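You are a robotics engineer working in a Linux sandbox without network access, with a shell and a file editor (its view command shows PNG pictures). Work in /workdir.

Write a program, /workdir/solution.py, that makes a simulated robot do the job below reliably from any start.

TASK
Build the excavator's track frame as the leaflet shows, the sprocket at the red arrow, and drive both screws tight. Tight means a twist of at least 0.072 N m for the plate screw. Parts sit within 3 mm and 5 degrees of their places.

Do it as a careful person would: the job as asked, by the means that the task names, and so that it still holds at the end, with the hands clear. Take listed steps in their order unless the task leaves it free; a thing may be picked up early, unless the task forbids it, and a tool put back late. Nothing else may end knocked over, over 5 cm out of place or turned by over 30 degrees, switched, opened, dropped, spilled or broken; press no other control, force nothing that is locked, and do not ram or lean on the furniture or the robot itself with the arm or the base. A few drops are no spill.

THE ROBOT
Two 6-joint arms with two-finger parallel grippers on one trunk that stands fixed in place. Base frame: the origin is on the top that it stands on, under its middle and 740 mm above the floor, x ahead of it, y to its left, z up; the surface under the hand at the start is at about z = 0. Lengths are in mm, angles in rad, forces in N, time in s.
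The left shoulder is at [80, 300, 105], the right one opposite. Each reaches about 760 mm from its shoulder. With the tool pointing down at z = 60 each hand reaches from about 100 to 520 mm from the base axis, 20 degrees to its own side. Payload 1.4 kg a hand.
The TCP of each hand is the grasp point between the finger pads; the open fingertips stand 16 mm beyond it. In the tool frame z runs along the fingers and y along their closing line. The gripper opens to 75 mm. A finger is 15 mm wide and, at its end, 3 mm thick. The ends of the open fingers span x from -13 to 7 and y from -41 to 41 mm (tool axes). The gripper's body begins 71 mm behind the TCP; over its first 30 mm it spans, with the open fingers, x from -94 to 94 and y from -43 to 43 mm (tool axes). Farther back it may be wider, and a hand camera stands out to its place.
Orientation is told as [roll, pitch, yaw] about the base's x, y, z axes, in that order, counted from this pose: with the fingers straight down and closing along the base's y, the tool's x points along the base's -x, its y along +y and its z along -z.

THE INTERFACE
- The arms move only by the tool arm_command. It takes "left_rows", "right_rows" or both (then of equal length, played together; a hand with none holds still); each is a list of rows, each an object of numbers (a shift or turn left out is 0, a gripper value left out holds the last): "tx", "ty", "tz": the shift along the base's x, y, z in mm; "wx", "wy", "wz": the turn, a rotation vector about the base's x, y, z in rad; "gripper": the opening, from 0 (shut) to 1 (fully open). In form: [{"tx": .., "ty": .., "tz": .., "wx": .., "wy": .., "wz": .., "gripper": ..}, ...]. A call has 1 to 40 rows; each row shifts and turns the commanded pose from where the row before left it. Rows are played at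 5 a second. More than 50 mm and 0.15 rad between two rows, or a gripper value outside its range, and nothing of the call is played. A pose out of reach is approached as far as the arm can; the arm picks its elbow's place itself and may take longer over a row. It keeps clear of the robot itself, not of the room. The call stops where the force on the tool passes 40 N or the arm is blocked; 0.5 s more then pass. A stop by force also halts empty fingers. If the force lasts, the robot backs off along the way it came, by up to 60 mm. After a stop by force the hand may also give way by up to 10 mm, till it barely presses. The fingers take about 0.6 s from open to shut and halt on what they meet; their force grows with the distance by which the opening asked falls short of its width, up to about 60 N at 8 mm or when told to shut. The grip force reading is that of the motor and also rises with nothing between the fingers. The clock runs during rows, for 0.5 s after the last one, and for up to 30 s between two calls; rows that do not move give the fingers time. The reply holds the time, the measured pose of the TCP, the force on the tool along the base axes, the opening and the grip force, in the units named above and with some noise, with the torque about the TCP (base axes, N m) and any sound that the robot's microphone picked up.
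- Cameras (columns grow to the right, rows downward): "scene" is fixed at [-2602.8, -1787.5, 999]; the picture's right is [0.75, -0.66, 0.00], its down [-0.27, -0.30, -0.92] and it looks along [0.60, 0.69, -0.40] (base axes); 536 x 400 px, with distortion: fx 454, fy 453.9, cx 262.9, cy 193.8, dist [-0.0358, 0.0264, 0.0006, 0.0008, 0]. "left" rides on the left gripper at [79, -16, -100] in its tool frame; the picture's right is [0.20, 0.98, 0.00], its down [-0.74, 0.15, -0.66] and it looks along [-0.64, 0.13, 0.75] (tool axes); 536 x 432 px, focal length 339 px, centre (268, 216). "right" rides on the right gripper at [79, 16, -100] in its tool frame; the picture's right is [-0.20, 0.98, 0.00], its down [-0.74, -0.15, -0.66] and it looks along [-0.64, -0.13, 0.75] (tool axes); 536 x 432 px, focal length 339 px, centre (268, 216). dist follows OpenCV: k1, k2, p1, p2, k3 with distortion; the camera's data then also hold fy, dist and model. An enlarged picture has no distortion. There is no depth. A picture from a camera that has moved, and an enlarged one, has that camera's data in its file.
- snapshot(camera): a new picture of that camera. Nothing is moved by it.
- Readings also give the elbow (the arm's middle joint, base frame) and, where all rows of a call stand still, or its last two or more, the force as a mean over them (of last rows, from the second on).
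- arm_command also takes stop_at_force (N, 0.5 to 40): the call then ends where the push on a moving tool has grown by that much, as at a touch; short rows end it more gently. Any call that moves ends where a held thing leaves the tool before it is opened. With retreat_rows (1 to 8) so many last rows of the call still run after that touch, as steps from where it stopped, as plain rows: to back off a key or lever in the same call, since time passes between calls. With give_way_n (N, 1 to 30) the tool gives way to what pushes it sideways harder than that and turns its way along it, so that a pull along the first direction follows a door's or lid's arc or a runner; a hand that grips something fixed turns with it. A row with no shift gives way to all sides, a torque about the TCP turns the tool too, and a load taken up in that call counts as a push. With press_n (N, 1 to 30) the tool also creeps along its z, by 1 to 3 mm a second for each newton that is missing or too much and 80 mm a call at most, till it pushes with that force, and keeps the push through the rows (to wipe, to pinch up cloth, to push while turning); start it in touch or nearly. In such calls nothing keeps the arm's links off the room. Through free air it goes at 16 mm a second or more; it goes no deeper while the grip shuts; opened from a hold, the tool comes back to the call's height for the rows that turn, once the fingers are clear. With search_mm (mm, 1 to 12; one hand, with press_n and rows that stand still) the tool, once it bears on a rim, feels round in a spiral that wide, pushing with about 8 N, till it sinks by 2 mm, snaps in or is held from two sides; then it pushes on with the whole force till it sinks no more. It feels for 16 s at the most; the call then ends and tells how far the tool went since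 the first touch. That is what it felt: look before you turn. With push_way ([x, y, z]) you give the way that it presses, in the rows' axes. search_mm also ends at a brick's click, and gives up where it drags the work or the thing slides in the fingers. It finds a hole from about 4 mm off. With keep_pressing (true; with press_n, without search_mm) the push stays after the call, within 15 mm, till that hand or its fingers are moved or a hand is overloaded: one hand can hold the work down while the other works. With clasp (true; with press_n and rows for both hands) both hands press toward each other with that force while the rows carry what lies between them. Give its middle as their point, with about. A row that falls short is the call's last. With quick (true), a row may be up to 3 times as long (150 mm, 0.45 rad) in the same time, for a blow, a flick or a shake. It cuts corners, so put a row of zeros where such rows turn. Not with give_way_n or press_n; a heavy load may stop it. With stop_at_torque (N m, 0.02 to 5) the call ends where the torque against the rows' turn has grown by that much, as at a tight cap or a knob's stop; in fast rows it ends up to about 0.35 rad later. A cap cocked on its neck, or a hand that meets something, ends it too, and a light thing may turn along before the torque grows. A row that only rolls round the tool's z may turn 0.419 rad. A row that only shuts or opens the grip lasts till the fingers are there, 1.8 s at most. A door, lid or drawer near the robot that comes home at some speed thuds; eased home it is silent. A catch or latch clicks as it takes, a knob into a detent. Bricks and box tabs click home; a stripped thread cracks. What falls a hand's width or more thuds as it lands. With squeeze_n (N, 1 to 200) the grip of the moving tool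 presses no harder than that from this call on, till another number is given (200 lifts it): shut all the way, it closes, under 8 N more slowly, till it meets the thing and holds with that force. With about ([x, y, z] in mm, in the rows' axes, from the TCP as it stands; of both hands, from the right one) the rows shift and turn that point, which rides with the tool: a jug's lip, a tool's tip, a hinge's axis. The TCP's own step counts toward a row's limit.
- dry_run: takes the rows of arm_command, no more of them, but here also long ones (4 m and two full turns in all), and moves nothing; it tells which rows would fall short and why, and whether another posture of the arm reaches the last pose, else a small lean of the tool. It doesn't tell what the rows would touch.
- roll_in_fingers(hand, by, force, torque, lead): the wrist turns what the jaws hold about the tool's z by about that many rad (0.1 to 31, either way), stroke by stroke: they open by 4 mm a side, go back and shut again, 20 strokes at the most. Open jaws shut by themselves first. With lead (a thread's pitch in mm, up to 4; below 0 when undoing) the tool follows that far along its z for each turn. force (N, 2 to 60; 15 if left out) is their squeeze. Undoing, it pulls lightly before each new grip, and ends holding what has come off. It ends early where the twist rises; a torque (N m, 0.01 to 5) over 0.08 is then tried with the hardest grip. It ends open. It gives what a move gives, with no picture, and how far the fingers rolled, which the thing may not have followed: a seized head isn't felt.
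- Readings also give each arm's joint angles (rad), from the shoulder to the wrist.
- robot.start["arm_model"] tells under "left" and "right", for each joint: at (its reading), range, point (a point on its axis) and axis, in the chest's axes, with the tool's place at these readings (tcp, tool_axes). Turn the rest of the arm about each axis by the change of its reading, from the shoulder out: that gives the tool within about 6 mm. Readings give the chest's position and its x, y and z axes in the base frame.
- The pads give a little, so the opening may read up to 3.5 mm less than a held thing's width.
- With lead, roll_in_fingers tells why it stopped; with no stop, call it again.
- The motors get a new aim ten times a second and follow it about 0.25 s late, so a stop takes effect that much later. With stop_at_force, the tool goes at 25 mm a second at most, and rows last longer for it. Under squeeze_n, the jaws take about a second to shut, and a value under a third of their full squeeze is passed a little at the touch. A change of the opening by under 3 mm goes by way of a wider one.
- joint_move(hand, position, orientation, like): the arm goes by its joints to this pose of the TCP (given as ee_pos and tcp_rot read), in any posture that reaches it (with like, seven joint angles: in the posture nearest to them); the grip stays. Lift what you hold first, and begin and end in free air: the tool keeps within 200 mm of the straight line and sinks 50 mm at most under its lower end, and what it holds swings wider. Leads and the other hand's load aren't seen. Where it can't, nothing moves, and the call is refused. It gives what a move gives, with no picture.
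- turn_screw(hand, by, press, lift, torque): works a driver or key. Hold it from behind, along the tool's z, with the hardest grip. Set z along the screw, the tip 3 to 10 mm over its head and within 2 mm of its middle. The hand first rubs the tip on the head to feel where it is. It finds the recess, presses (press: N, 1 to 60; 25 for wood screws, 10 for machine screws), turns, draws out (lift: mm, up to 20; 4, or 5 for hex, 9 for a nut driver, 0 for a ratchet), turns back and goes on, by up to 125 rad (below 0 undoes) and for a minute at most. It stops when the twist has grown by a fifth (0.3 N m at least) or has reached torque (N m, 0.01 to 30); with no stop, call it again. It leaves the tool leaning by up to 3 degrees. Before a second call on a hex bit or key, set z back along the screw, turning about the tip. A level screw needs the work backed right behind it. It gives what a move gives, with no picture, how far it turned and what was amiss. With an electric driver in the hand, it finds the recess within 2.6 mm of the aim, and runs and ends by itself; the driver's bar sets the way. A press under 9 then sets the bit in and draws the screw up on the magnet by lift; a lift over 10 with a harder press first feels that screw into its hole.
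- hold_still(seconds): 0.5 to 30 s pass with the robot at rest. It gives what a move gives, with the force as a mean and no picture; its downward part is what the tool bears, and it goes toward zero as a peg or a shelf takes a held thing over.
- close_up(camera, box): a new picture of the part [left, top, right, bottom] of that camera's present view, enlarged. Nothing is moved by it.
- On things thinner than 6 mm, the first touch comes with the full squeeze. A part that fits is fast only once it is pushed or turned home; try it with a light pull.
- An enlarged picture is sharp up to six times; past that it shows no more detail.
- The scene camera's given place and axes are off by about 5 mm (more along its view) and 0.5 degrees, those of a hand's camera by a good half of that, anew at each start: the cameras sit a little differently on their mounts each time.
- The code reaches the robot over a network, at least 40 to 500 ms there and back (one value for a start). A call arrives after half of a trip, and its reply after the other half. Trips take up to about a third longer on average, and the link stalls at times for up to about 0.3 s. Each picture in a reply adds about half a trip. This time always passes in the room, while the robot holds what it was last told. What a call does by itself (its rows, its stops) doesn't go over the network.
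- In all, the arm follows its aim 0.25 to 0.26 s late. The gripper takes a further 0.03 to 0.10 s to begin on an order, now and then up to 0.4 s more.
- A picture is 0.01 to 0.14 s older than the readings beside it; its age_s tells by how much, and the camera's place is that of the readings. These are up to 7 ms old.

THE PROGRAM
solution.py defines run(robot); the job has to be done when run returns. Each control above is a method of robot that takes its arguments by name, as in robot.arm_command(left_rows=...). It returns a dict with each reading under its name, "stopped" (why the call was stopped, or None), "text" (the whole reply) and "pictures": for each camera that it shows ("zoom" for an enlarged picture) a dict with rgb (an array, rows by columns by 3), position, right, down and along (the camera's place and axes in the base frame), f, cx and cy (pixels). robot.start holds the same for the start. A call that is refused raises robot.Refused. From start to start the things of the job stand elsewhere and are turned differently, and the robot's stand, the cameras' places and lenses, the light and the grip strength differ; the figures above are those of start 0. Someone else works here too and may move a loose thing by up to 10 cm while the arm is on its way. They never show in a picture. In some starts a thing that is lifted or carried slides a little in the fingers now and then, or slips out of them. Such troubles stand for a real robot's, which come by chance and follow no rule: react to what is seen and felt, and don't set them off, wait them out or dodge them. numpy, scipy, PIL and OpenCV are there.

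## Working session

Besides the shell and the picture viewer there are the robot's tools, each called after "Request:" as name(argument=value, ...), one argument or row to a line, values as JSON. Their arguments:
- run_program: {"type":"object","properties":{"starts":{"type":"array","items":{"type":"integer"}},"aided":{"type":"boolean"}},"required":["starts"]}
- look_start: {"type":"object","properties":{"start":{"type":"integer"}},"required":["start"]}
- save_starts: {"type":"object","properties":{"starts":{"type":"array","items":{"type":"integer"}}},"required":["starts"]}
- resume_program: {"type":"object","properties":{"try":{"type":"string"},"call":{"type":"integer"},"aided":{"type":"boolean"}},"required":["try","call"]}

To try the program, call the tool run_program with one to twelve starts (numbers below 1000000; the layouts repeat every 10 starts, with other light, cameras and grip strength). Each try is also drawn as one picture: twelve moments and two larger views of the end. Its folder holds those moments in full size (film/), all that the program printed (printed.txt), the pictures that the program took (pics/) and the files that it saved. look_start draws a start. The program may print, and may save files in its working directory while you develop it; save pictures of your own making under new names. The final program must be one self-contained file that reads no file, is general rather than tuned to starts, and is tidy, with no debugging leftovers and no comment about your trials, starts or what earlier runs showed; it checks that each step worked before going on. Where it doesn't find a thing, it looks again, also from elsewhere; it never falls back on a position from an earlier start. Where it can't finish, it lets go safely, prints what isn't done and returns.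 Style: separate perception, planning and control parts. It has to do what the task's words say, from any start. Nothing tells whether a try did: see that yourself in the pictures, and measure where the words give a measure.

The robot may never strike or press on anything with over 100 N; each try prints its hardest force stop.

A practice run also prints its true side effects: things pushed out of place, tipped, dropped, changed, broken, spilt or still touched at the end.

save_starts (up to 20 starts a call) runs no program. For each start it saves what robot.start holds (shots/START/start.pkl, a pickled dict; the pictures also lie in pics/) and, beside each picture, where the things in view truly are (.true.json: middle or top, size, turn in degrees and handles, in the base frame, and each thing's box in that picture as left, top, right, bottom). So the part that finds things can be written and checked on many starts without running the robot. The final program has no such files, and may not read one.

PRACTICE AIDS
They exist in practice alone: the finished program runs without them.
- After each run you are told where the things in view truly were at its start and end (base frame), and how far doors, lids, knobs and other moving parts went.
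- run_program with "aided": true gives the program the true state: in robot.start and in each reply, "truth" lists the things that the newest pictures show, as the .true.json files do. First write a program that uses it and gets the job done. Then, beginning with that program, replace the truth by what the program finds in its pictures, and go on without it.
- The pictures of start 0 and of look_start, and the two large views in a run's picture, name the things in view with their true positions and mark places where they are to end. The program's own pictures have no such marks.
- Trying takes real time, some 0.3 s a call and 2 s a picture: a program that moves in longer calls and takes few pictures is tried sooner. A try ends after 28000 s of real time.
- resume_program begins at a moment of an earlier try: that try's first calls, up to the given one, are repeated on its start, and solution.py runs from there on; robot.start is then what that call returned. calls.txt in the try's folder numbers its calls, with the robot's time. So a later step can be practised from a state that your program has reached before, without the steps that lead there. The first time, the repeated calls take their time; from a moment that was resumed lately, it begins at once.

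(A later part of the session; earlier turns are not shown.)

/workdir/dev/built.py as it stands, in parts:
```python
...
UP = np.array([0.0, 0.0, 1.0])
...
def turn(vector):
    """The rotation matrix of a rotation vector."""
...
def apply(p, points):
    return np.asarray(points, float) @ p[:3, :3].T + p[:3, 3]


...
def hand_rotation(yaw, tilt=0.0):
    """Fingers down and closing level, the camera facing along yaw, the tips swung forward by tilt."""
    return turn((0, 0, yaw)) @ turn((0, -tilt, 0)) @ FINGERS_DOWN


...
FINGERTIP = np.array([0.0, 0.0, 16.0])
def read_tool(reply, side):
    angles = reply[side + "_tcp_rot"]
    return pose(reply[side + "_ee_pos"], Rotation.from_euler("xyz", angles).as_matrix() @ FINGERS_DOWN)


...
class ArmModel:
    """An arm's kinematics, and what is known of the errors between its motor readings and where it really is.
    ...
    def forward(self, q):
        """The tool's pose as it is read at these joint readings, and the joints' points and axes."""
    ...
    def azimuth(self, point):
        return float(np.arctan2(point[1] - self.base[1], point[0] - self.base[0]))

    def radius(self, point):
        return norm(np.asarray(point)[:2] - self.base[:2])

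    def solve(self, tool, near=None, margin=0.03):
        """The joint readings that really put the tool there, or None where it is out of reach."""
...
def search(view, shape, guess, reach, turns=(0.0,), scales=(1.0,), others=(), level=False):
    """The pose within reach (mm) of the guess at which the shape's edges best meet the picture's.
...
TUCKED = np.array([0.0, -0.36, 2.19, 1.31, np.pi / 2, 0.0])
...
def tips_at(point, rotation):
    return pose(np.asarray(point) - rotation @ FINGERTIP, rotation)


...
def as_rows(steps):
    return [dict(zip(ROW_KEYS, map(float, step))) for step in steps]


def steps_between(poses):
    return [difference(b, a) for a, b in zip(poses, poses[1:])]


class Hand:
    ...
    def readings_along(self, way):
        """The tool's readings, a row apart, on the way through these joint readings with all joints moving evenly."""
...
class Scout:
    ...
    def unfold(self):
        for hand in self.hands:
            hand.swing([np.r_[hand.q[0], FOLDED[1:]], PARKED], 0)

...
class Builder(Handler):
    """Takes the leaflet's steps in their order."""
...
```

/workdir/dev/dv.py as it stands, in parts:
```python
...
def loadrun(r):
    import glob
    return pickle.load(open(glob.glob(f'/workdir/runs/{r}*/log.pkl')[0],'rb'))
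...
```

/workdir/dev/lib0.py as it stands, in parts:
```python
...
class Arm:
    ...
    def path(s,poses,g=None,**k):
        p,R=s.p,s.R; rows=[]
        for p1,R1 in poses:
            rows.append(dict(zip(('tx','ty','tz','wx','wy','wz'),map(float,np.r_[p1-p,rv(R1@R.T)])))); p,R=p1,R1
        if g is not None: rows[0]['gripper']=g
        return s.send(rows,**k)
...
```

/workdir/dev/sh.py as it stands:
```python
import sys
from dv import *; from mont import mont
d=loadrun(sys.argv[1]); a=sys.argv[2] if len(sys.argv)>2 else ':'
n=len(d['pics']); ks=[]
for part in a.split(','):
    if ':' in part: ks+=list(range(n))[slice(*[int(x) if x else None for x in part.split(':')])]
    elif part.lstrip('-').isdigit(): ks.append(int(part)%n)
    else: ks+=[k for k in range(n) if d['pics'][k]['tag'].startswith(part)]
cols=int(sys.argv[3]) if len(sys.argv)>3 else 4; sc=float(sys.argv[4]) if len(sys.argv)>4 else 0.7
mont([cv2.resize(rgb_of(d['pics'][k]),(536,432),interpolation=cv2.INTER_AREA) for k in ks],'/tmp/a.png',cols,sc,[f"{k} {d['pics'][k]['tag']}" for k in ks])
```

```bash
cd /workdir; cat runs/034_start15/printed.txt | cut -c1-200 | head -90
```

```text
[-60.  60.] tilt -0.6 side -120 [ 2.58  0.06  2.42  0.66  2.18 -1.54] [6. 6.] [[], []]
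[-60.  60.] tilt -0.6 side -100 [ 2.55  0.28  2.16  0.91  2.14 -1.17] [1. 0.] [[], []]
[-60.  60.] tilt -0.3 side -100 [ 2.39  0.12  2.19  0.88  1.87 -1.38] [-24. -24.] [[], [[8, 12], " the arm would meet the robot's body; shor"]]
[-60.  60.] tilt 0.45 side 0 [ 2.03 -0.21  2.43  0.45  1.57  0.  ] [-14. -24.] [[[-1, 0, 1, 2, 3, 4, 5, 6, 7, 8, 9, 10, 11, 12, 13], " the arm would meet the robot's body; shor"]]
[-60.  60.] tilt 0.45 side 20 [ 2.09 -0.19  2.42  0.48  1.74  0.37] [-7. -8.] [[[0, 1, 2, 3, 4, 5, 6, 7, 8, 9, 12, 13], " the arm would meet the robot's body; shor"]]
[-60.  60.] tilt 0.45 side 40 [ 2.14 -0.13  2.36  0.58  1.89  0.75] [-10. -10.] [[[0, 1, 3, 4, 5, 8, 9, 12, 13], " the arm would meet the robot's body; shor"]]
[-60.  60.] tilt 0.6 side 0 [ 2.03 -0.34  2.59  0.28  1.57  0.  ] [ 2. -8.] [[[0, 1, 4, 5, 8], " the arm would meet the robot's body; shor"]]
[-60.  60.] tilt 0.6 side 20 [ 2.15 -0.31  2.56  0.32  1.82  0.39] [12. -4.] [[[1, 4, 8], " the arm would meet the robot's body; shor"]]
[-60.  60.] tilt 0.6 side 40 [ 2.23 -0.21  2.47  0.46  2.03  0.8 ] [6. 6.] [[[4], " the arm would meet the robot's body; shor"]]
[-60.  60.] tilt 0.6 side 60 [ 2.28 -0.07  2.33  0.68  2.15  1.23] [-15. -16.] [[[4], " the arm would meet the robot's body; shor"]]
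[-60.  60.] tilt 0.75 side -20 [ 1.86 -0.41  2.7   0.16  1.22 -0.4 ] [ -4. -20.] [[[4, 9, 10], " the arm would meet the robot's body; shor"]]
[-60.  60.] tilt 0.75 side 0 [ 2.03 -0.47  2.74  0.1   1.57  0.  ] [15. -9.] [[], [[4, 8, 9], " the arm would meet the robot's body; shor"]]
[-60.  60.] tilt 0.75 side 20 [ 2.21 -0.41  2.7   0.16  1.92  0.4 ] [19.  7.] [[], [[4], " the arm would meet the robot's body; shor"]]
[-60.  60.] tilt 0.75 side 40 [ 2.33 -0.27  2.57  0.35  2.18  0.84] [22. 21.] [[], []]
[-60.  60.] tilt 0.75 side 60 [ 2.38 -0.07  2.38  0.65  2.31  1.33] [-1. -1.] [[], []]
[-60.  60.] tilt 0.75 side 80 [2.38 0.14 2.16 0.99 2.31 1.8 ] [-23. -24.] [[], []]
[-60.  60.] tilt 0.9 side -20 [ 1.79 -0.5   2.84 -0.03  1.12 -0.4 ] [  6. -15.] [[[5, 6, 9, 10], " the arm would meet the robot's body; shor"]]
[-60.  60.] tilt 0.9 side 0 [ 2.03 -0.59  2.9  -0.09  1.57  0.  ] [17. -2.] [[], [[5, 9], " the arm would meet the robot's body; shor"]]
[-60.  60.] tilt 0.9 side 20 [ 2.28 -0.5   2.84 -0.03  2.02  0.4 ] [20.  3.] [[], []]
[-60.  60.] tilt 0.9 side 40 [ 2.43 -0.29  2.67  0.22  2.34  0.87] [25.  2.] [[], []]
[-60.  60.] tilt 0.9 side 60 [ 2.48 -0.03  2.41  0.65  2.47  1.44] [11.  2.] [[], []]
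[-60.  60.] tilt 0.9 side 80 [2.46 0.23 2.13 1.08 2.44 1.97] [-14. -14.] [[], []]
[ 57. 175.] tilt -0.6 side -120 [ 2.74 -0.22  2.7   1.03  2.05 -0.86] [-10. -21.] [[[5, 6, 9, 10, 11, 12, 13], " the arm would meet the robot's body; shor"]]
[ 57. 175.] tilt -0.6 side -100 [ 2.53 -0.03  2.56  1.06  1.99 -0.71] [12.  9.] [[[6, 9, 10, 13], " the arm would meet the robot's body; shor"]]
[ 57. 175.] tilt -0.6 side -80 [ 2.34  0.1   2.42  1.11  1.92 -0.56] [34. 30.] [[[6, 10], " the arm would meet the robot's body; shor"]]
[ 57. 175.] tilt -0.6 side -60 [ 2.15  0.21  2.3   1.17  1.84 -0.42] [9. 1.] [[[6, 10], " the arm would meet the robot's body; shor"]]
[ 57. 175.] tilt -0.6 side 40 [1.23 0.28 2.21 1.22 1.39 0.28] [24. 18.] [[[6], " the arm would meet the robot's body; shor"]]
[ 57. 175.] tilt -0.6 side 60 [1.04 0.21 2.3  1.17 1.3  0.42] [58. 36.] [[[6, 10], " the arm would meet the robot's body; shor"]]
[ 57. 175.] tilt -0.6 side 80 [0.85 0.1  2.42 1.11 1.22 0.56] [42. 35.] [[[6], " the arm would meet the robot's body; shor"]]
[ 57. 175.] tilt -0.6 side 100 [ 0.66 -0.03  2.56  1.06  1.15  0.71] [12.  9.] [[[6, 10], " the arm would meet the robot's body; shor"]]
[ 57. 175.] tilt -0.6 side 120 [ 0.45 -0.22  2.7   1.03  1.09  0.86] [-10. -21.] [[[6, 10], " the arm would meet the robot's body; shor"]]
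[ 57. 175.] tilt -0.3 side -120 [ 2.42 -0.55  2.7   1.07  1.86 -1.26] [ -1. -18.] [[[5, 6, 9, 10, 11, 12, 13], " the arm would meet the robot's body; shor"]]
[ 57. 175.] tilt -0.3 side -100 [ 2.31 -0.36  2.61  1.05  1.83 -1.01] [15. -2.] [[[6, 9, 10, 11, 13], " the arm would meet the robot's body; shor"]]
[ 57. 175.] tilt -0.3 side -80 [ 2.18 -0.22  2.51  1.05  1.79 -0.78] [32. 22.] [[[6, 9, 10], " the arm would meet the robot's body; shor"]]
[ 57. 175.] tilt -0.3 side -60 [ 2.04 -0.11  2.43  1.07  1.74 -0.58] [31. 11.] [[[6, 10], " the arm would meet the robot's body; shor"]]
[ 57. 175.] tilt -0.3 side -40 [ 1.9  -0.04  2.37  1.09  1.69 -0.38] [5. 3.] [[[0, 3, 4, 5, 6, 7, 8, 9, 10, 11, 12, 13], " the arm would meet the robot's body; shor"]]
[ 57. 175.] tilt -0.3 side -20 [ 1.75 -0.    2.33  1.1   1.63 -0.19] [ 4. -9.] [[[3, 4, 6, 7, 8, 9, 10, 11, 12, 13], " the arm would meet the robot's body; shor"]]
[ 57. 175.] tilt -0.3 side 0 [1.6  0.01 2.32 1.11 1.57 0.  ] [31. 12.] [[[6, 9, 10], " the arm would meet the robot's body; shor"]]
[ 57. 175.] tilt -0.3 side 20 [ 1.44 -0.    2.33  1.1   1.51  0.19] [35. 11.] [[[6, 10], " the arm would meet the robot's body; shor"]]
[ 57. 175.] tilt -0.3 side 40 [ 1.29 -0.04  2.37  1.09  1.45  0.38] [42. 21.] [[[6, 10], " the arm would meet the robot's body; shor"]]
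[ 57. 175.] tilt -0.3 side 60 [ 1.15 -0.11  2.43  1.07  1.4   0.58] [55. 32.] [[[6], " the arm would meet the robot's body; shor"]]
[ 57. 175.] tilt -0.3 side 80 [ 1.01 -0.22  2.51  1.05  1.35  0.79] [32. 22.] [[[6, 10], " the arm would meet the robot's body; shor"]]
[ 57. 175.] tilt -0.3 side 100 [ 0.88 -0.36  2.61  1.05  1.31  1.01] [15. -2.] [[[6, 10], " the arm would meet the robot's body; shor"]]
[ 57. 175.] tilt -0.3 side 120 [ 0.77 -0.55  2.7   1.07  1.28  1.26] [ -1. -18.] [[[6, 10], " the arm would meet the robot's body; shor"]]
[ 57. 175.] tilt 0 side -120 [ 1.95 -0.64  2.65  1.13  1.57 -1.74] [ 18. -19.] [[[5, 6, 9, 10, 11, 13], " the arm would meet the robot's body; shor"]]
[ 57. 175.] tilt 0 side -100 [ 1.95 -0.56  2.61  1.08  1.57 -1.39] [22. -5.] [[[6, 9, 10, 11, 13], " the arm would meet the robot's body; shor"]]
[ 57. 175.] tilt 0 side -80 [ 1.91 -0.48  2.58  1.04  1.57 -1.08] [27.  5.] [[[6, 9, 10, 11, 13], " the arm would meet the robot's body; shor"]]
[ 57. 175.] tilt 0 side -60 [ 1.85 -0.42  2.55  1.01  1.57 -0.79] [40. 25.] [[[6, 9, 10, 11, 13], " the arm would meet the robot's body; shor"]]
[ 57. 175.] tilt 0 side -40 [ 1.77 -0.38  2.52  0.99  1.57 -0.52] [48. -0.] [[[6, 7, 9, 10, 11, 13], " the arm would meet the robot's body; shor"]]
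[ 57. 175.] tilt 0 side -20 [ 1.69 -0.35  2.5   0.98  1.57 -0.26] [ 44. -18.] [[[5, 6, 7, 8, 9, 10, 11, 12, 13], " the arm would meet the robot's body; shor"]]
[ 57. 175.] tilt 0 side 0 [ 1.6  -0.34  2.5   0.97  1.57  0.  ] [ 44. -17.] [[[5, 6, 7, 8, 9, 10, 11, 12, 13], " the arm would meet the robot's body; shor"]]
[ 57. 175.] tilt 0 side 20 [ 1.51 -0.35  2.5   0.98  1.57  0.26] [ 44. -18.] [[[6, 9, 10, 11], " the arm would meet the robot's body; shor"]]
[ 57. 175.] tilt 0 side 40 [ 1.42 -0.38  2.52  0.99  1.57  0.52] [48. -0.] [[[6, 10], " the arm would meet the robot's body; shor"]]
[ 57. 175.] tilt 0 side 60 [ 1.34 -0.42  2.55  1.01  1.57  0.79] [40. 25.] [[[6, 10], " the arm would meet the robot's body; shor"]]
[ 57. 175.] tilt 0 side 80 [ 1.28 -0.48  2.58  1.04  1.57  1.08] [27.  5.] [[[6, 10], " the arm would meet the robot's body; shor"]]
[ 57. 175.] tilt 0 side 100 [ 1.24 -0.56  2.61  1.08  1.57  1.39] [22. -5.] [[[6, 10], " the arm would meet the robot's body; shor"]]
[ 57. 175.] tilt 0 side 120 [ 1.24 -0.64  2.65  1.13  1.57  1.74] [ 18. -19.] [[[6, 10], " the arm would meet the robot's body; shor"]]
[ 57. 175.] tilt 0.3 side -100 [ 1.5  -0.52  2.58  1.16  1.28 -1.85] [26. -6.] [[[6, 9, 10, 11, 13], " the arm would meet the robot's body; shor"]]
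[ 57. 175.] tilt 0.3 side -80 [ 1.5  -0.58  2.6   1.09  1.27 -1.49] [22. -5.] [[[6, 9, 10, 11, 13], " the arm would meet the robot's body; shor"]]
[ 57. 175.] tilt 0.3 side -60 [ 1.51 -0.64  2.63  1.01  1.3  -1.11] [25.  2.] [[[6, 9, 10, 11, 12, 13], " the arm would meet the robot's body; shor"]]
[ 57. 175.] tilt 0.3 side -40 [ 1.53 -0.7   2.65  0.95  1.36 -0.74] [22. -2.] [[[6, 7, 9, 10, 11, 12, 13], " the arm would meet the robot's body; shor"]]
[ 57. 175.] tilt 0.3 side 40 [ 1.66 -0.7   2.65  0.95  1.78  0.74] [22. -2.] [[[6, 9, 10, 11, 12, 13], " the arm would meet the robot's body; shor"]]
[ 57. 175.] tilt 0.3 side 60 [ 1.68 -0.64  2.63  1.01  1.84  1.12] [25.  2.] [[[6, 9, 10], " the arm would meet the robot's body; shor"]]
[ 57. 175.] tilt 0.3 side 80 [ 1.69 -0.58  2.6   1.08  1.87  1.49] [22. -5.] [[[6, 9, 10], " the arm would meet the robot's body; shor"]]
[ 57. 175.] tilt 0.3 side 100 [ 1.69 -0.52  2.58  1.16  1.86  1.85] [26. -6.] [[[6, 10], " the arm would meet the robot's body; shor"]]
[ 57. 175.] tilt 0.45 side -80 [ 1.28 -0.53  2.6   1.14  1.12 -1.73] [19. -5.] [[[6, 9, 10, 11, 13], " the arm would meet the robot's body; shor"]]
[ 57. 175.] tilt 0.45 side -60 [ 1.28 -0.68  2.66  1.05  1.13 -1.34] [18. -8.] [[[6, 7, 9, 10, 11, 12, 13], " the arm would meet the robot's body; shor"]]
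[ 57. 175.] tilt 0.45 side -40 [ 1.33 -0.82  2.71  0.98  1.21 -0.91] [11.  2.] [[[6, 7, 9, 10, 11, 12, 13], " the arm would meet the robot's body; shor"]]
[ 57. 175.] tilt 0.45 side 40 [ 1.86 -0.82  2.71  0.98  1.94  0.91] [11.  2.] [[[5, 6, 9, 10, 11, 12, 13], " the arm would meet the robot's body; shor"]]
[ 57. 175.] tilt 0.45 side 60 [ 1.91 -0.68  2.66  1.05  2.01  1.34] [18. -8.] [[[6, 9, 10], " the arm would meet the robot's body; shor"]]
[ 57. 175.] tilt 0.45 side 80 [ 1.91 -0.53  2.6   1.14  2.02  1.73] [19. -5.] [[[6, 9, 10], " the arm would meet the robot's body; shor"]]
[ 57. 175.] tilt 0.6 side -80 [ 1.07 -0.43  2.59  1.2   1.01 -1.99] [16. -5.] [[[2, 6, 9, 10, 11, 13], ' joint 4, 6 at its end (1 is at the should']]
[ 57. 175.] tilt 0.6 side -60 [ 1.03 -0.63  2.67  1.12  0.97 -1.62] [ 11. -15.] [[[6, 7, 9, 10, 11, 12, 13], " the arm would meet the robot's body; shor"]]
[ 57. 175.] tilt 0.6 side -40 [ 1.07 -0.88  2.75  1.03  1.01 -1.16] [ 7. -8.] [[[3, 5, 6, 7, 9, 10, 11, 12, 13], " the arm would meet the robot's body; shor"]]
[ 57. 175.] tilt 0.6 side 40 [ 2.12 -0.88  2.75  1.03  2.13  1.16] [ 7. -8.] [[[5, 6, 7, 9, 10, 11, 12, 13], " the arm would meet the robot's body; shor"]]
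[ 57. 175.] tilt 0.6 side 60 [ 2.16 -0.63  2.67  1.12  2.17  1.62] [ 11. -15.] [[[5, 6, 9, 10, 11, 12, 13], " the arm would meet the robot's body; shor"]]
[ 57. 175.] tilt 0.6 side 80 [ 2.12 -0.42  2.59  1.2   2.13  1.99] [16. -5.] [[[2, 6, 9, 10, 13], ' joint 4 at its end (1 is at the shoulder)']]
[ 57. 175.] tilt 0.75 side -60 [ 0.81 -0.49  2.67  1.2   0.85 -1.93] [  4. -20.] [[[2, 6, 7, 9, 10, 11, 12, 13], ' joint 4, 6 at its end (1 is at the should']]
[ 57. 175.] tilt 0.75 side -40 [ 0.77 -0.81  2.77  1.13  0.82 -1.51] [  4. -21.] [[[2, 3, 5, 6, 7, 8, 9, 10, 11, 12, 13], " the arm would meet the robot's body; shor"]]
[ 57. 175.] tilt 0.75 side 40 [ 2.42 -0.81  2.77  1.13  2.32  1.51] [  4. -21.] [[[2, 5, 6, 7, 8, 9, 10, 11, 12, 13], " the arm would meet the robot's body; shor"]]
[ 57. 175.] tilt 0.75 side 60 [ 2.39 -0.49  2.67  1.2   2.29  1.93] [  4. -20.] [[[2, 5, 6, 9, 10, 11, 12, 13], ' joint 4 at its end (1 is at the shoulder)']]
```

```bash
cd /workdir/dev; cat > t_sag.py <<'E'
from dv import *
for run,side in (('032_start18','right'),('032_start13','left'),('032_start13','right')):
    d=loadrun(run); arm=ArmModel(d['start'],side); c=read_tool(d['start'],side)[:3,3].copy(); R=[]
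    for t in d['trace']:
        if t['side']!=side: continue
        if t['by']=='twirl': break
        c+=t['cmd'][:3]; T=arm.forward(t['q'])[0]; off=c-T[:3,3]; az=arm.azimuth(T[:3,3])
        R.append((t['by'],arm.radius(T[:3,3]),T[2,3],*(turn(-az*UP)@off)))
    for by in ('swing','settle','lower','line'):
        A=np.array([r[1:] for r in R if r[0]==by])
        if len(A): print(run,side,by,len(A),'radial,tangent,z pct5/50/95',np.percentile(A[:,2:],[2,50,98],axis=0).T.round(1).tolist())
    A=np.array([r[1:] for r in R if r[0]=='lower'])
    for lo,hi in ((0,200),(200,300),(300,400),(400,600)):
        B=A[(A[:,0]>lo)&(A[:,0]<=hi)]
        if len(B): print('   r',lo,hi,len(B),B[:,2:].mean(0).round(1),B[:,2:].std(0).round(1))
    print('   parked',[np.round(r[1:],0).tolist() for r in R[:1]])
E
python t_sag.py
```

```text
032_start18 right swing 53 radial,tangent,z pct5/50/95 [[-2.6, 0.7, 2.8], [-2.2, 1.0, 3.7], [-4.2, -0.9, 1.9]]
032_start18 right settle 305 radial,tangent,z pct5/50/95 [[-2.6, 0.3, 2.4], [-0.7, 0.9, 2.4], [-3.3, -1.7, 0.9]]
032_start18 right lower 210 radial,tangent,z pct5/50/95 [[-1.8, 0.5, 6.3], [-0.3, 1.2, 5.5], [-7.8, -2.5, 0.2]]
032_start18 right line 113 radial,tangent,z pct5/50/95 [[-2.2, 0.6, 2.8], [-1.0, 1.1, 3.3], [-4.1, -1.6, 1.9]]
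   r 0 200 23 [ 0.5  0.6 -1.6] [1.4 0.9 0.7]
   r 200 300 73 [ 1.2  1.6 -2.6] [2.1 1.6 1.7]
   r 300 400 84 [-0.   1.4 -2.8] [1.3 0.7 1.6]
   r 400 600 30 [ 1.1  1.3 -2.4] [0.8 0.5 1.3]
   parked [[215.0, 268.0, 1.0, 3.0, -1.0]]
032_start13 left swing 24 radial,tangent,z pct5/50/95 [[-1.7, 0.1, 2.4], [-1.7, 0.6, 2.3], [-0.9, 0.7, 2.1]]
032_start13 left settle 87 radial,tangent,z pct5/50/95 [[-1.6, -0.4, 1.9], [-1.0, 0.6, 1.8], [-0.0, 1.9, 3.5]]
032_start13 left lower 59 radial,tangent,z pct5/50/95 [[-2.1, 1.0, 1.9], [-0.7, 0.6, 3.7], [-6.0, 0.3, 2.2]]
032_start13 left line 19 radial,tangent,z pct5/50/95 [[-0.9, 0.1, 2.2], [-0.3, 1.0, 3.0], [-0.8, 1.4, 3.8]]
   r 200 300 8 [ 1.5 -0.   0.4] [0.3 0.4 0.3]
   r 300 400 7 [1.6 0.2 0.5] [0.3 0.4 0.4]
   r 400 600 44 [ 0.2  1.2 -0.5] [1.1 1.3 2.5]
   parked [[215.0, 268.0, 1.0, -0.0, -1.0]]
032_start13 right swing 60 radial,tangent,z pct5/50/95 [[-4.8, -1.2, 1.3], [-2.9, 0.1, 2.6], [-1.1, 0.8, 3.0]]
032_start13 right settle 149 radial,tangent,z pct5/50/95 [[-3.6, -1.5, 0.1], [-1.7, 0.3, 2.2], [-0.4, 2.2, 3.7]]
032_start13 right lower 135 radial,tangent,z pct5/50/95 [[-4.3, -1.6, 0.3], [-2.5, -0.0, 1.5], [-1.1, 1.3, 3.4]]
032_start13 right line 66 radial,tangent,z pct5/50/95 [[-3.7, -1.6, 0.2], [-2.4, -0.1, 2.2], [-0.8, 1.7, 4.0]]
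   r 0 200 32 [-1.6  0.1  1.5] [1.5 1.3 0.4]
   r 200 300 76 [-1.7 -0.3  1.1] [1.1 0.9 1.2]
   r 300 400 7 [-0.4 -2.6  1.3] [0.5 0.2 0.8]
   r 400 600 20 [-1.8  0.4  1.4] [0.9 0.5 1.4]
   parked [[215.0, 267.0, 1.0, 0.0, 0.0]]
```

```bash
cd /workdir; cat > solution.py <<'E'
import sys,re; sys.path.insert(0,'/workdir/dev')
from dv import *
def ask(h,way,then=(),opening=None):
    r=h.readings_along(way); r=r[:-1:len(r)//(37-len(then))+1]+r[-1:]
    rows=as_rows(steps_between(r)+list(then))
    if opening is not None: rows[0]['gripper']=opening/75
    try: t=h.robot.dry_run(**{h.side+'_rows':rows})['text']
    except h.robot.Refused as e: return 'REFUSED '+str(e)
    m=re.search(r'fall short: row ([\d, ]+)(.{0,60})',t)
    return 99 if not m else [int(x)-(len(rows)-len(then)) for x in re.findall(r'\d+',m.group(1))][0]
def run(robot):
    J=Builder(robot); J.unfold()
    R,L=J.hands
    for h,x,tilt,side in ((L,59,0,60),(L,59,0,90),(L,59,0,120),(L,59,-0.3,60),(L,59,-0.6,40),(L,59,-0.6,80),(L,20,0,60),(L,100,0,60),(L,140,0,60),(R,59,0.45,0),(R,59,0.45,45),(R,59,0.45,-45),(R,59,0.6,0),(R,59,0.6,-45),(R,59,0.3,-90),(R,59,0.3,90)):
        out=[]
        for op in (0,75):
          for z in (9,25,42,60,75):
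            pt=np.array([x,155,z]); tool=tips_at(pt,hand_rotation(h.arm.azimuth(pt)+np.radians(side),tilt))
            q=h.arm.solve(tool)
            if q is None: out.append(None); continue
            lead=[np.r_[v[0],TUCKED[1:5],v[5]] for v in (h.q,q)]
            y0=apply(h.arm.forward(q)[0],FINGERTIP)[1]
            k=ask(h,lead+[q],[np.array([0,2.,0,0,0,0])]*22,op); out.append(int(y0+2*(k-1)))
        print(h.side,x,tilt,side,out)
E
```

```text
(no output)
```

Request:
run_program(
  starts=[19],
  aided=true,
)

```text
start 19: the program ran to its end; ended at 17 s after 158 calls; force stops 0; side effects: none; picture: runs/035_start19/film.png
truly, at the start (base frame, mm): track frame middle [272.0, -118.0, 18.0], turned 125.0 degrees; drive sprocket middle [117.0, 23.0, 10.0], turned 7.0 degrees; idler wheel middle [240.0, -368.0, 10.0], turned 5.0 degrees; track roller middle [381.0, -311.0, 12.0], turned 87.0 degrees; track roller middle [313.0, -408.0, 12.0], turned -117.0 degrees; carrier roller middle [526.0, -351.0, 12.0], turned -80.0 degrees; side plate middle [371.0, 8.0, 16.0], turned -47.0 degrees; plate screw middle [539.0, -103.0, 8.0], turned 75.0 degrees; box of shims middle [326.0, 393.0, 25.0], turned -43.0 degrees; screw block middle [513.0, -187.0, 10.0], turned -45.0 degrees; way bar (green end pushed in: it drives in; red: o middle [645.0, -298.0, 108.0], slid to 5.0 (shut -5.0, open 5.0); electric cross screwdriver middle [646.0, -293.0, 159.0], turned -15.0 degrees; box of track bolts middle [225.0, 483.0, 29.0], turned -44.0 degrees; electric cross screwdriver shaft middle [646.0, -293.0, 55.0], turned to -0.0 degrees (shut 0.0, open 360.0); tool block middle [687.0, -303.0, 35.0], turned -15.0 degrees; track frame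 leaflet middle [524.0, 92.0, 133.0], turned -43.0 degrees
truly, at the end (base frame, mm): track frame middle [272.0, -118.0, 18.0], turned 125.0 degrees; drive sprocket middle [117.0, 23.0, 10.0], turned 7.0 degrees; idler wheel middle [240.0, -368.0, 10.0], turned 5.0 degrees; track roller middle [381.0, -311.0, 12.0], turned 87.0 degrees; track roller middle [313.0, -408.0, 12.0], turned -117.0 degrees; side plate middle [371.0, 8.0, 16.0], turned -47.0 degrees; box of track bolts middle [225.0, 483.0, 29.0], turned -44.0 degrees; box of shims middle [326.0, 393.0, 25.0], turned -43.0 degrees
truly, parts that move: way bar (green end pushed in: it drives in; red: o slides from -5 (shut) to 5 (open) mm: 5 at the start, 5 to 5 on the way, 5 at the end; electric cross screwdriver shaft turns from 0 (shut) to 360 (open) degrees: -0 at the start, -0 to -0 on the way, -0 at the end
left 59 0 60 [170, 176, 180, 348, 348, 170, 176, 180, 348, 348]
left 59 0 90 [172, 178, 182, 348, 348, 172, 178, 182, 348, 348]
left 59 0 120 [162, 170, 176, 348, 348, 162, 170, 176, 348, 348]
left 59 -0.3 60 [181, 181, 183, 191, 349, 181, 181, 183, 191, 349]
left 59 -0.6 40 [192, 184, 182, 190, 350, 192, 184, 182, 190, 350]
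left 59 -0.6 80 [181, 181, 183, 188, 350, 181, 181, 183, 188, 350]
left 20 0 60 [188, 348, 348, 348, 348, 188, 348, 348, 348, 348]
left 100 0 60 [192, 348, 348, 348, 348, 192, 348, 348, 348, 348]
left 140 0 60 [348, 348, 348, 349, 349, 348, 348, 348, 349, 349]
right 59 0.45 0 [157, 177, 181, 189, 182, 157, 177, 181, 189, 182]
right 59 0.45 45 [173, 177, 180, 194, 184, 173, 177, 180, 194, 184]
right 59 0.45 -45 [153, 153, 152, 152, 152, 153, 153, 152, 152, 152]
right 59 0.6 0 [156, 155, 181, 355, 355, 156, 155, 181, 355, 355]
right 59 0.6 -45 [153, 153, 153, 152, 152, 153, 153, 153, 152, 152]
right 59 0.3 -90 [152, 152, 151, 151, None, 152, 152, 151, 151, None]
right 59 0.3 90 [162, 160, 155, 155, None, 162, 160, 155, 155, None]
```

```bash
cd /workdir/dev; cat > t_tr.py <<'E'
from dv import *
d=loadrun(sys.argv[1]); a,b=int(sys.argv[2]),int(sys.argv[3])
for t in d['trace']:
    if a<=t['pic']<=b: print(t['pic'],t['by'][:6].ljust(6),'cmd',t['cmd'][:3].round(1),(np.degrees(t['cmd'][3:])).round(1),'did',t['did'][:3].round(1),'pt',t['pt'].round(1),'F',t['F'])
E
python t_tr.py 032_start17 81 85 | cut -c1-150; python sh.py 032_start17 81,82,83,84,89,90 3 1
```

```text
81 line   cmd [ -2.    1.1 -11.8] [ 0.3 -0.3 -0. ] did [ -1.8   0.9 -11.3] pt [ 315.7 -115.3   39.9] F [2.2 1.8 0.7]
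81 line   cmd [-0.1 -0.  -8.6] [ 0.   0.1 -0.3] did [-0.7 -0.2 -8.7] pt [ 315.  -115.5   31.2] F [0.7 0.1 0.2]
81 settle cmd [0.4 0.  0.1] [ 0.   0.  -0.2] did [ 0.4 -0.5 -0.1] pt [ 315.4 -116.    31.1] F [-3.2 -3.2 -1.6]
81 settle cmd [0.2 0.3 0.1] [-0.   0.1 -0. ] did [0. 0. 0.] pt [ 315.4 -116.    31.1] F [-3.  -2.8 -2.7]
81 settle cmd [0.2 0.3 0.1] [-0.   0.1 -0. ] did [1.  0.7 0.1] pt [ 316.3 -115.2   31.2] F [-3.6 -2.5 -1.6]
81 settle cmd [-0.4 -0.1  0.1] [-0.1  0.1  0.1] did [ 0.  -0.5  0. ] pt [ 316.3 -115.8   31.2] F [ 1.1  2.  -0.9]
81 settle cmd [-0.4  0.2  0.1] [-0.1  0.   0.1] did [-0.4  0.4 -0.2] pt [ 315.9 -115.4   30.9] F [ 0.4 -1.  -1.3]
83 settle cmd [-0.6 -0.  -0.4] [-0.2 -0.1  0. ] did [-0.9  0.6 -0.9] pt [ 315.4 -115.1   30.1] F [1.9 0.2 0.9]
83 settle cmd [ 0.  -0.4  0.2] [-0.  -0.1 -0. ] did [-0.   0.  -0.1] pt [ 315.4 -115.1   30. ] F [ 1.1  0.4 -0.6]
83 settle cmd [ 0.  -0.4  0.2] [-0.  -0.1 -0. ] did [ 0.3 -0.5  0.1] pt [ 315.7 -115.6   30.1] F [ 0.7  1.9 -0.4]
83 lower  cmd [-0.2 -0.1 -2. ] [-0.  -0.2 -0. ] did [-0.6  0.5 -1. ] pt [ 315.2 -115.3   29.1] F [ 1.3  0.1 -0.1]
83 lower  cmd [ 0.2 -0.4 -2. ] [ 0.2 -0.1 -0.1] did [-0.1 -1.  -0.7] pt [ 315.2 -116.1   28.4] F [3.5 4.9 2.9]
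83 lower  cmd [ 0.3  0.3 -2. ] [ 0.   0.2 -0. ] did [ 0.4 -0.9 -0.5] pt [ 315.6 -117.3   27.9] F [-2.5 -2.6  3.8]
83 lower  cmd [-0.  1. -2.] [ 0.3  0.1 -0. ] did [ 0.   0.1 -0.3] pt [ 315.6 -117.2   27.6] F [-2.8 -1.5  4.3]
83 lower  cmd [-0.   0.9 -2. ] [ 0.3  0.1 -0.1] did [-0.1 -0.1 -0.3] pt [ 315.5 -117.3   27.3] F [-1.1  0.2  7.7]
83 lower  cmd [0.  0.  4.4] [0. 0. 0.] did [0.2 0.1 0.7] pt [ 315.7 -117.2   28. ] F [-3.9 -4.5  0.8]
83 line   cmd [-0.1  1.3  3.6] [ 0.4  0.2 -0.1] did [-0.3  1.8  0.3] pt [ 315.2 -114.9   28.2] F [-1.2  0.5 -2.1]
83 settle cmd [ 0.1 -0.6  2.4] [-0.4 -0.2  0.3] did [0.1 2.1 2.3] pt [ 315.3 -112.7   30.5] F [-1.3 -2.5 -2.3]
83 settle cmd [ 0.  -2.3  0.6] [-0.4 -0.1  0. ] did [ 0.7 -1.7  0.5] pt [ 316.  -114.4   31. ] F [ 2.2  4.2 -1.6]
83 settle cmd [-0.4 -0.7  0.2] [-0.3 -0.1  0.1] did [-0.3 -0.9  0.4] pt [ 315.7 -115.6   31.4] F [ 0.5  0.  -1.4]
85 settle cmd [-0.6  0.5 -0.9] [-0.6 -0.2 -0.1] did [-1.4  0.6 -0. ] pt [ 314.8 -115.4   31.7] F [-2.9 -4.6 -1.3]
85 settle cmd [ 0.3  0.1 -0.9] [-0.4 -0.1 -0.1] did [-0.5  1.1 -1.2] pt [ 314.3 -114.5   30.5] F [-3.2 -4.5 -1.4]
85 settle cmd [ 0.7 -0.5 -0.2] [-0.2 -0.1 -0.2] did [ 0.6 -0.9 -0.8] pt [ 314.9 -115.7   29.8] F [-2.8 -4.3 -1.9]
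85 settle cmd [0.3 0.1 0.3] [ 0.1 -0.1  0.1] did [ 0.4  0.5 -0. ] pt [ 315.3 -115.2   29.8] F [-2.5 -3.3 -2.1]
85 settle cmd [ 0.1 -0.2  0.3] [ 0.1 -0.1  0.1] did [0.3 0.1 0.5] pt [ 315.7 -115.1   30.3] F [-0.9 -2.1 -2.4]
85 lower  cmd [-0.1 -0.3 -2. ] [0.1 0.1 0.1] did [ 0.4 -0.7 -0.5] pt [ 316.1 -115.8   29.8] F [ 1.5  2.  -0.6]
85 lower  cmd [-0.4  0.2 -2. ] [0.1 0.1 0.1] did [-1.  -0.2 -1.3] pt [ 315.1 -116.1   28.5] F [0.4 1.8 2.1]
85 lower  cmd [ 0.3  0.4 -2. ] [0.2 0.  0.1] did [ 0.6 -1.7 -0.2] pt [ 315.9 -117.7   28.3] F [3.6 6.2 4.2]
85 lower  cmd [-0.1  1.5 -2. ] [0.2 0.3 0. ] did [-0.3  0.4 -0.8] pt [ 315.5 -117.4   27.6] F [-4.1 -1.7  5. ]
85 lower  cmd [ 0.1  1.3 -2. ] [ 0.2  0.2 -0. ] did [ 0.   0.3 -0.4] pt [ 315.5 -117.2   27.1] F [-2.4  1.1  8.6]
85 lower  cmd [ 0.1  1.1 -2. ] [ 0.3  0.2 -0.1] did [ 0.3 -0.2 -0.3] pt [ 315.8 -117.4   26.8] F [ 1.1  5.6 12.7]
85 lower  cmd [0.  0.  5.2] [0. 0. 0.] did [-0.  -0.2  0.9] pt [ 315.6 -117.6   27.7] F [-5.4 -3.9  1.7]
85 line   cmd [-0.2  2.   3.7] [ 0.4 -0.1 -0. ] did [0.6 4.6 1.5] pt [ 316.2 -112.6   29.1] F [-2.9 -5.3 -2. ]
85 settle cmd [-0.7 -2.1  1.7] [-0.4 -0.1 -0.1] did [-0.8 -1.7  0.1] pt [ 315.4 -114.3   29.2] F [ 4.3  5.4 -1.5]
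85 settle cmd [-0.  -0.8  1.6] [-0.4 -0.1  0. ] did [0.4 1.6 1.7] pt [ 315.9 -112.6   30.9] F [ 2.   0.1 -1.1]
85 settle cmd [-0.4 -2.1  0.3] [-0.5  0.  -0. ] did [-1.6 -2.5 -0.5] pt [ 314.1 -115.3   30.4] F [ 2.   1.3 -2.5]
85 settle cmd [ 0.7 -0.   0.5] [-0.1 -0.2 -0. ] did [1.6 0.5 1. ] pt [ 315.8 -114.7   31.4] F [-0.5  0.5 -2.3]
85 settle cmd [-0.3 -0.3 -0.1] [-0.2 -0.   0.1] did [-0.3 -0.   0.1] pt [ 315.6 -114.9   31.5] F [-2.2 -2.4 -1. ]
85 settle cmd [-0.1 -0.3 -0.2] [-0.1  0.1 -0. ] did [-0.5 -1.1 -0.3] pt [ 315.1 -116.    31.3] F [ 2.7  2.9 -1.2]
85 settle cmd [0.2 0.4 0. ] [ 0.1 -0.1  0. ] did [-0.5  0.8 -0. ] pt [ 314.6 -115.2   31.3] F [-1.8 -2.6 -2.7]
85 settle cmd [ 0.5 -0.1  0. ] [ 0.1 -0.1  0. ] did [0.4 0.2 0.2] pt [ 315.  -115.    31.5] F [-2.3 -4.  -2.6]
```

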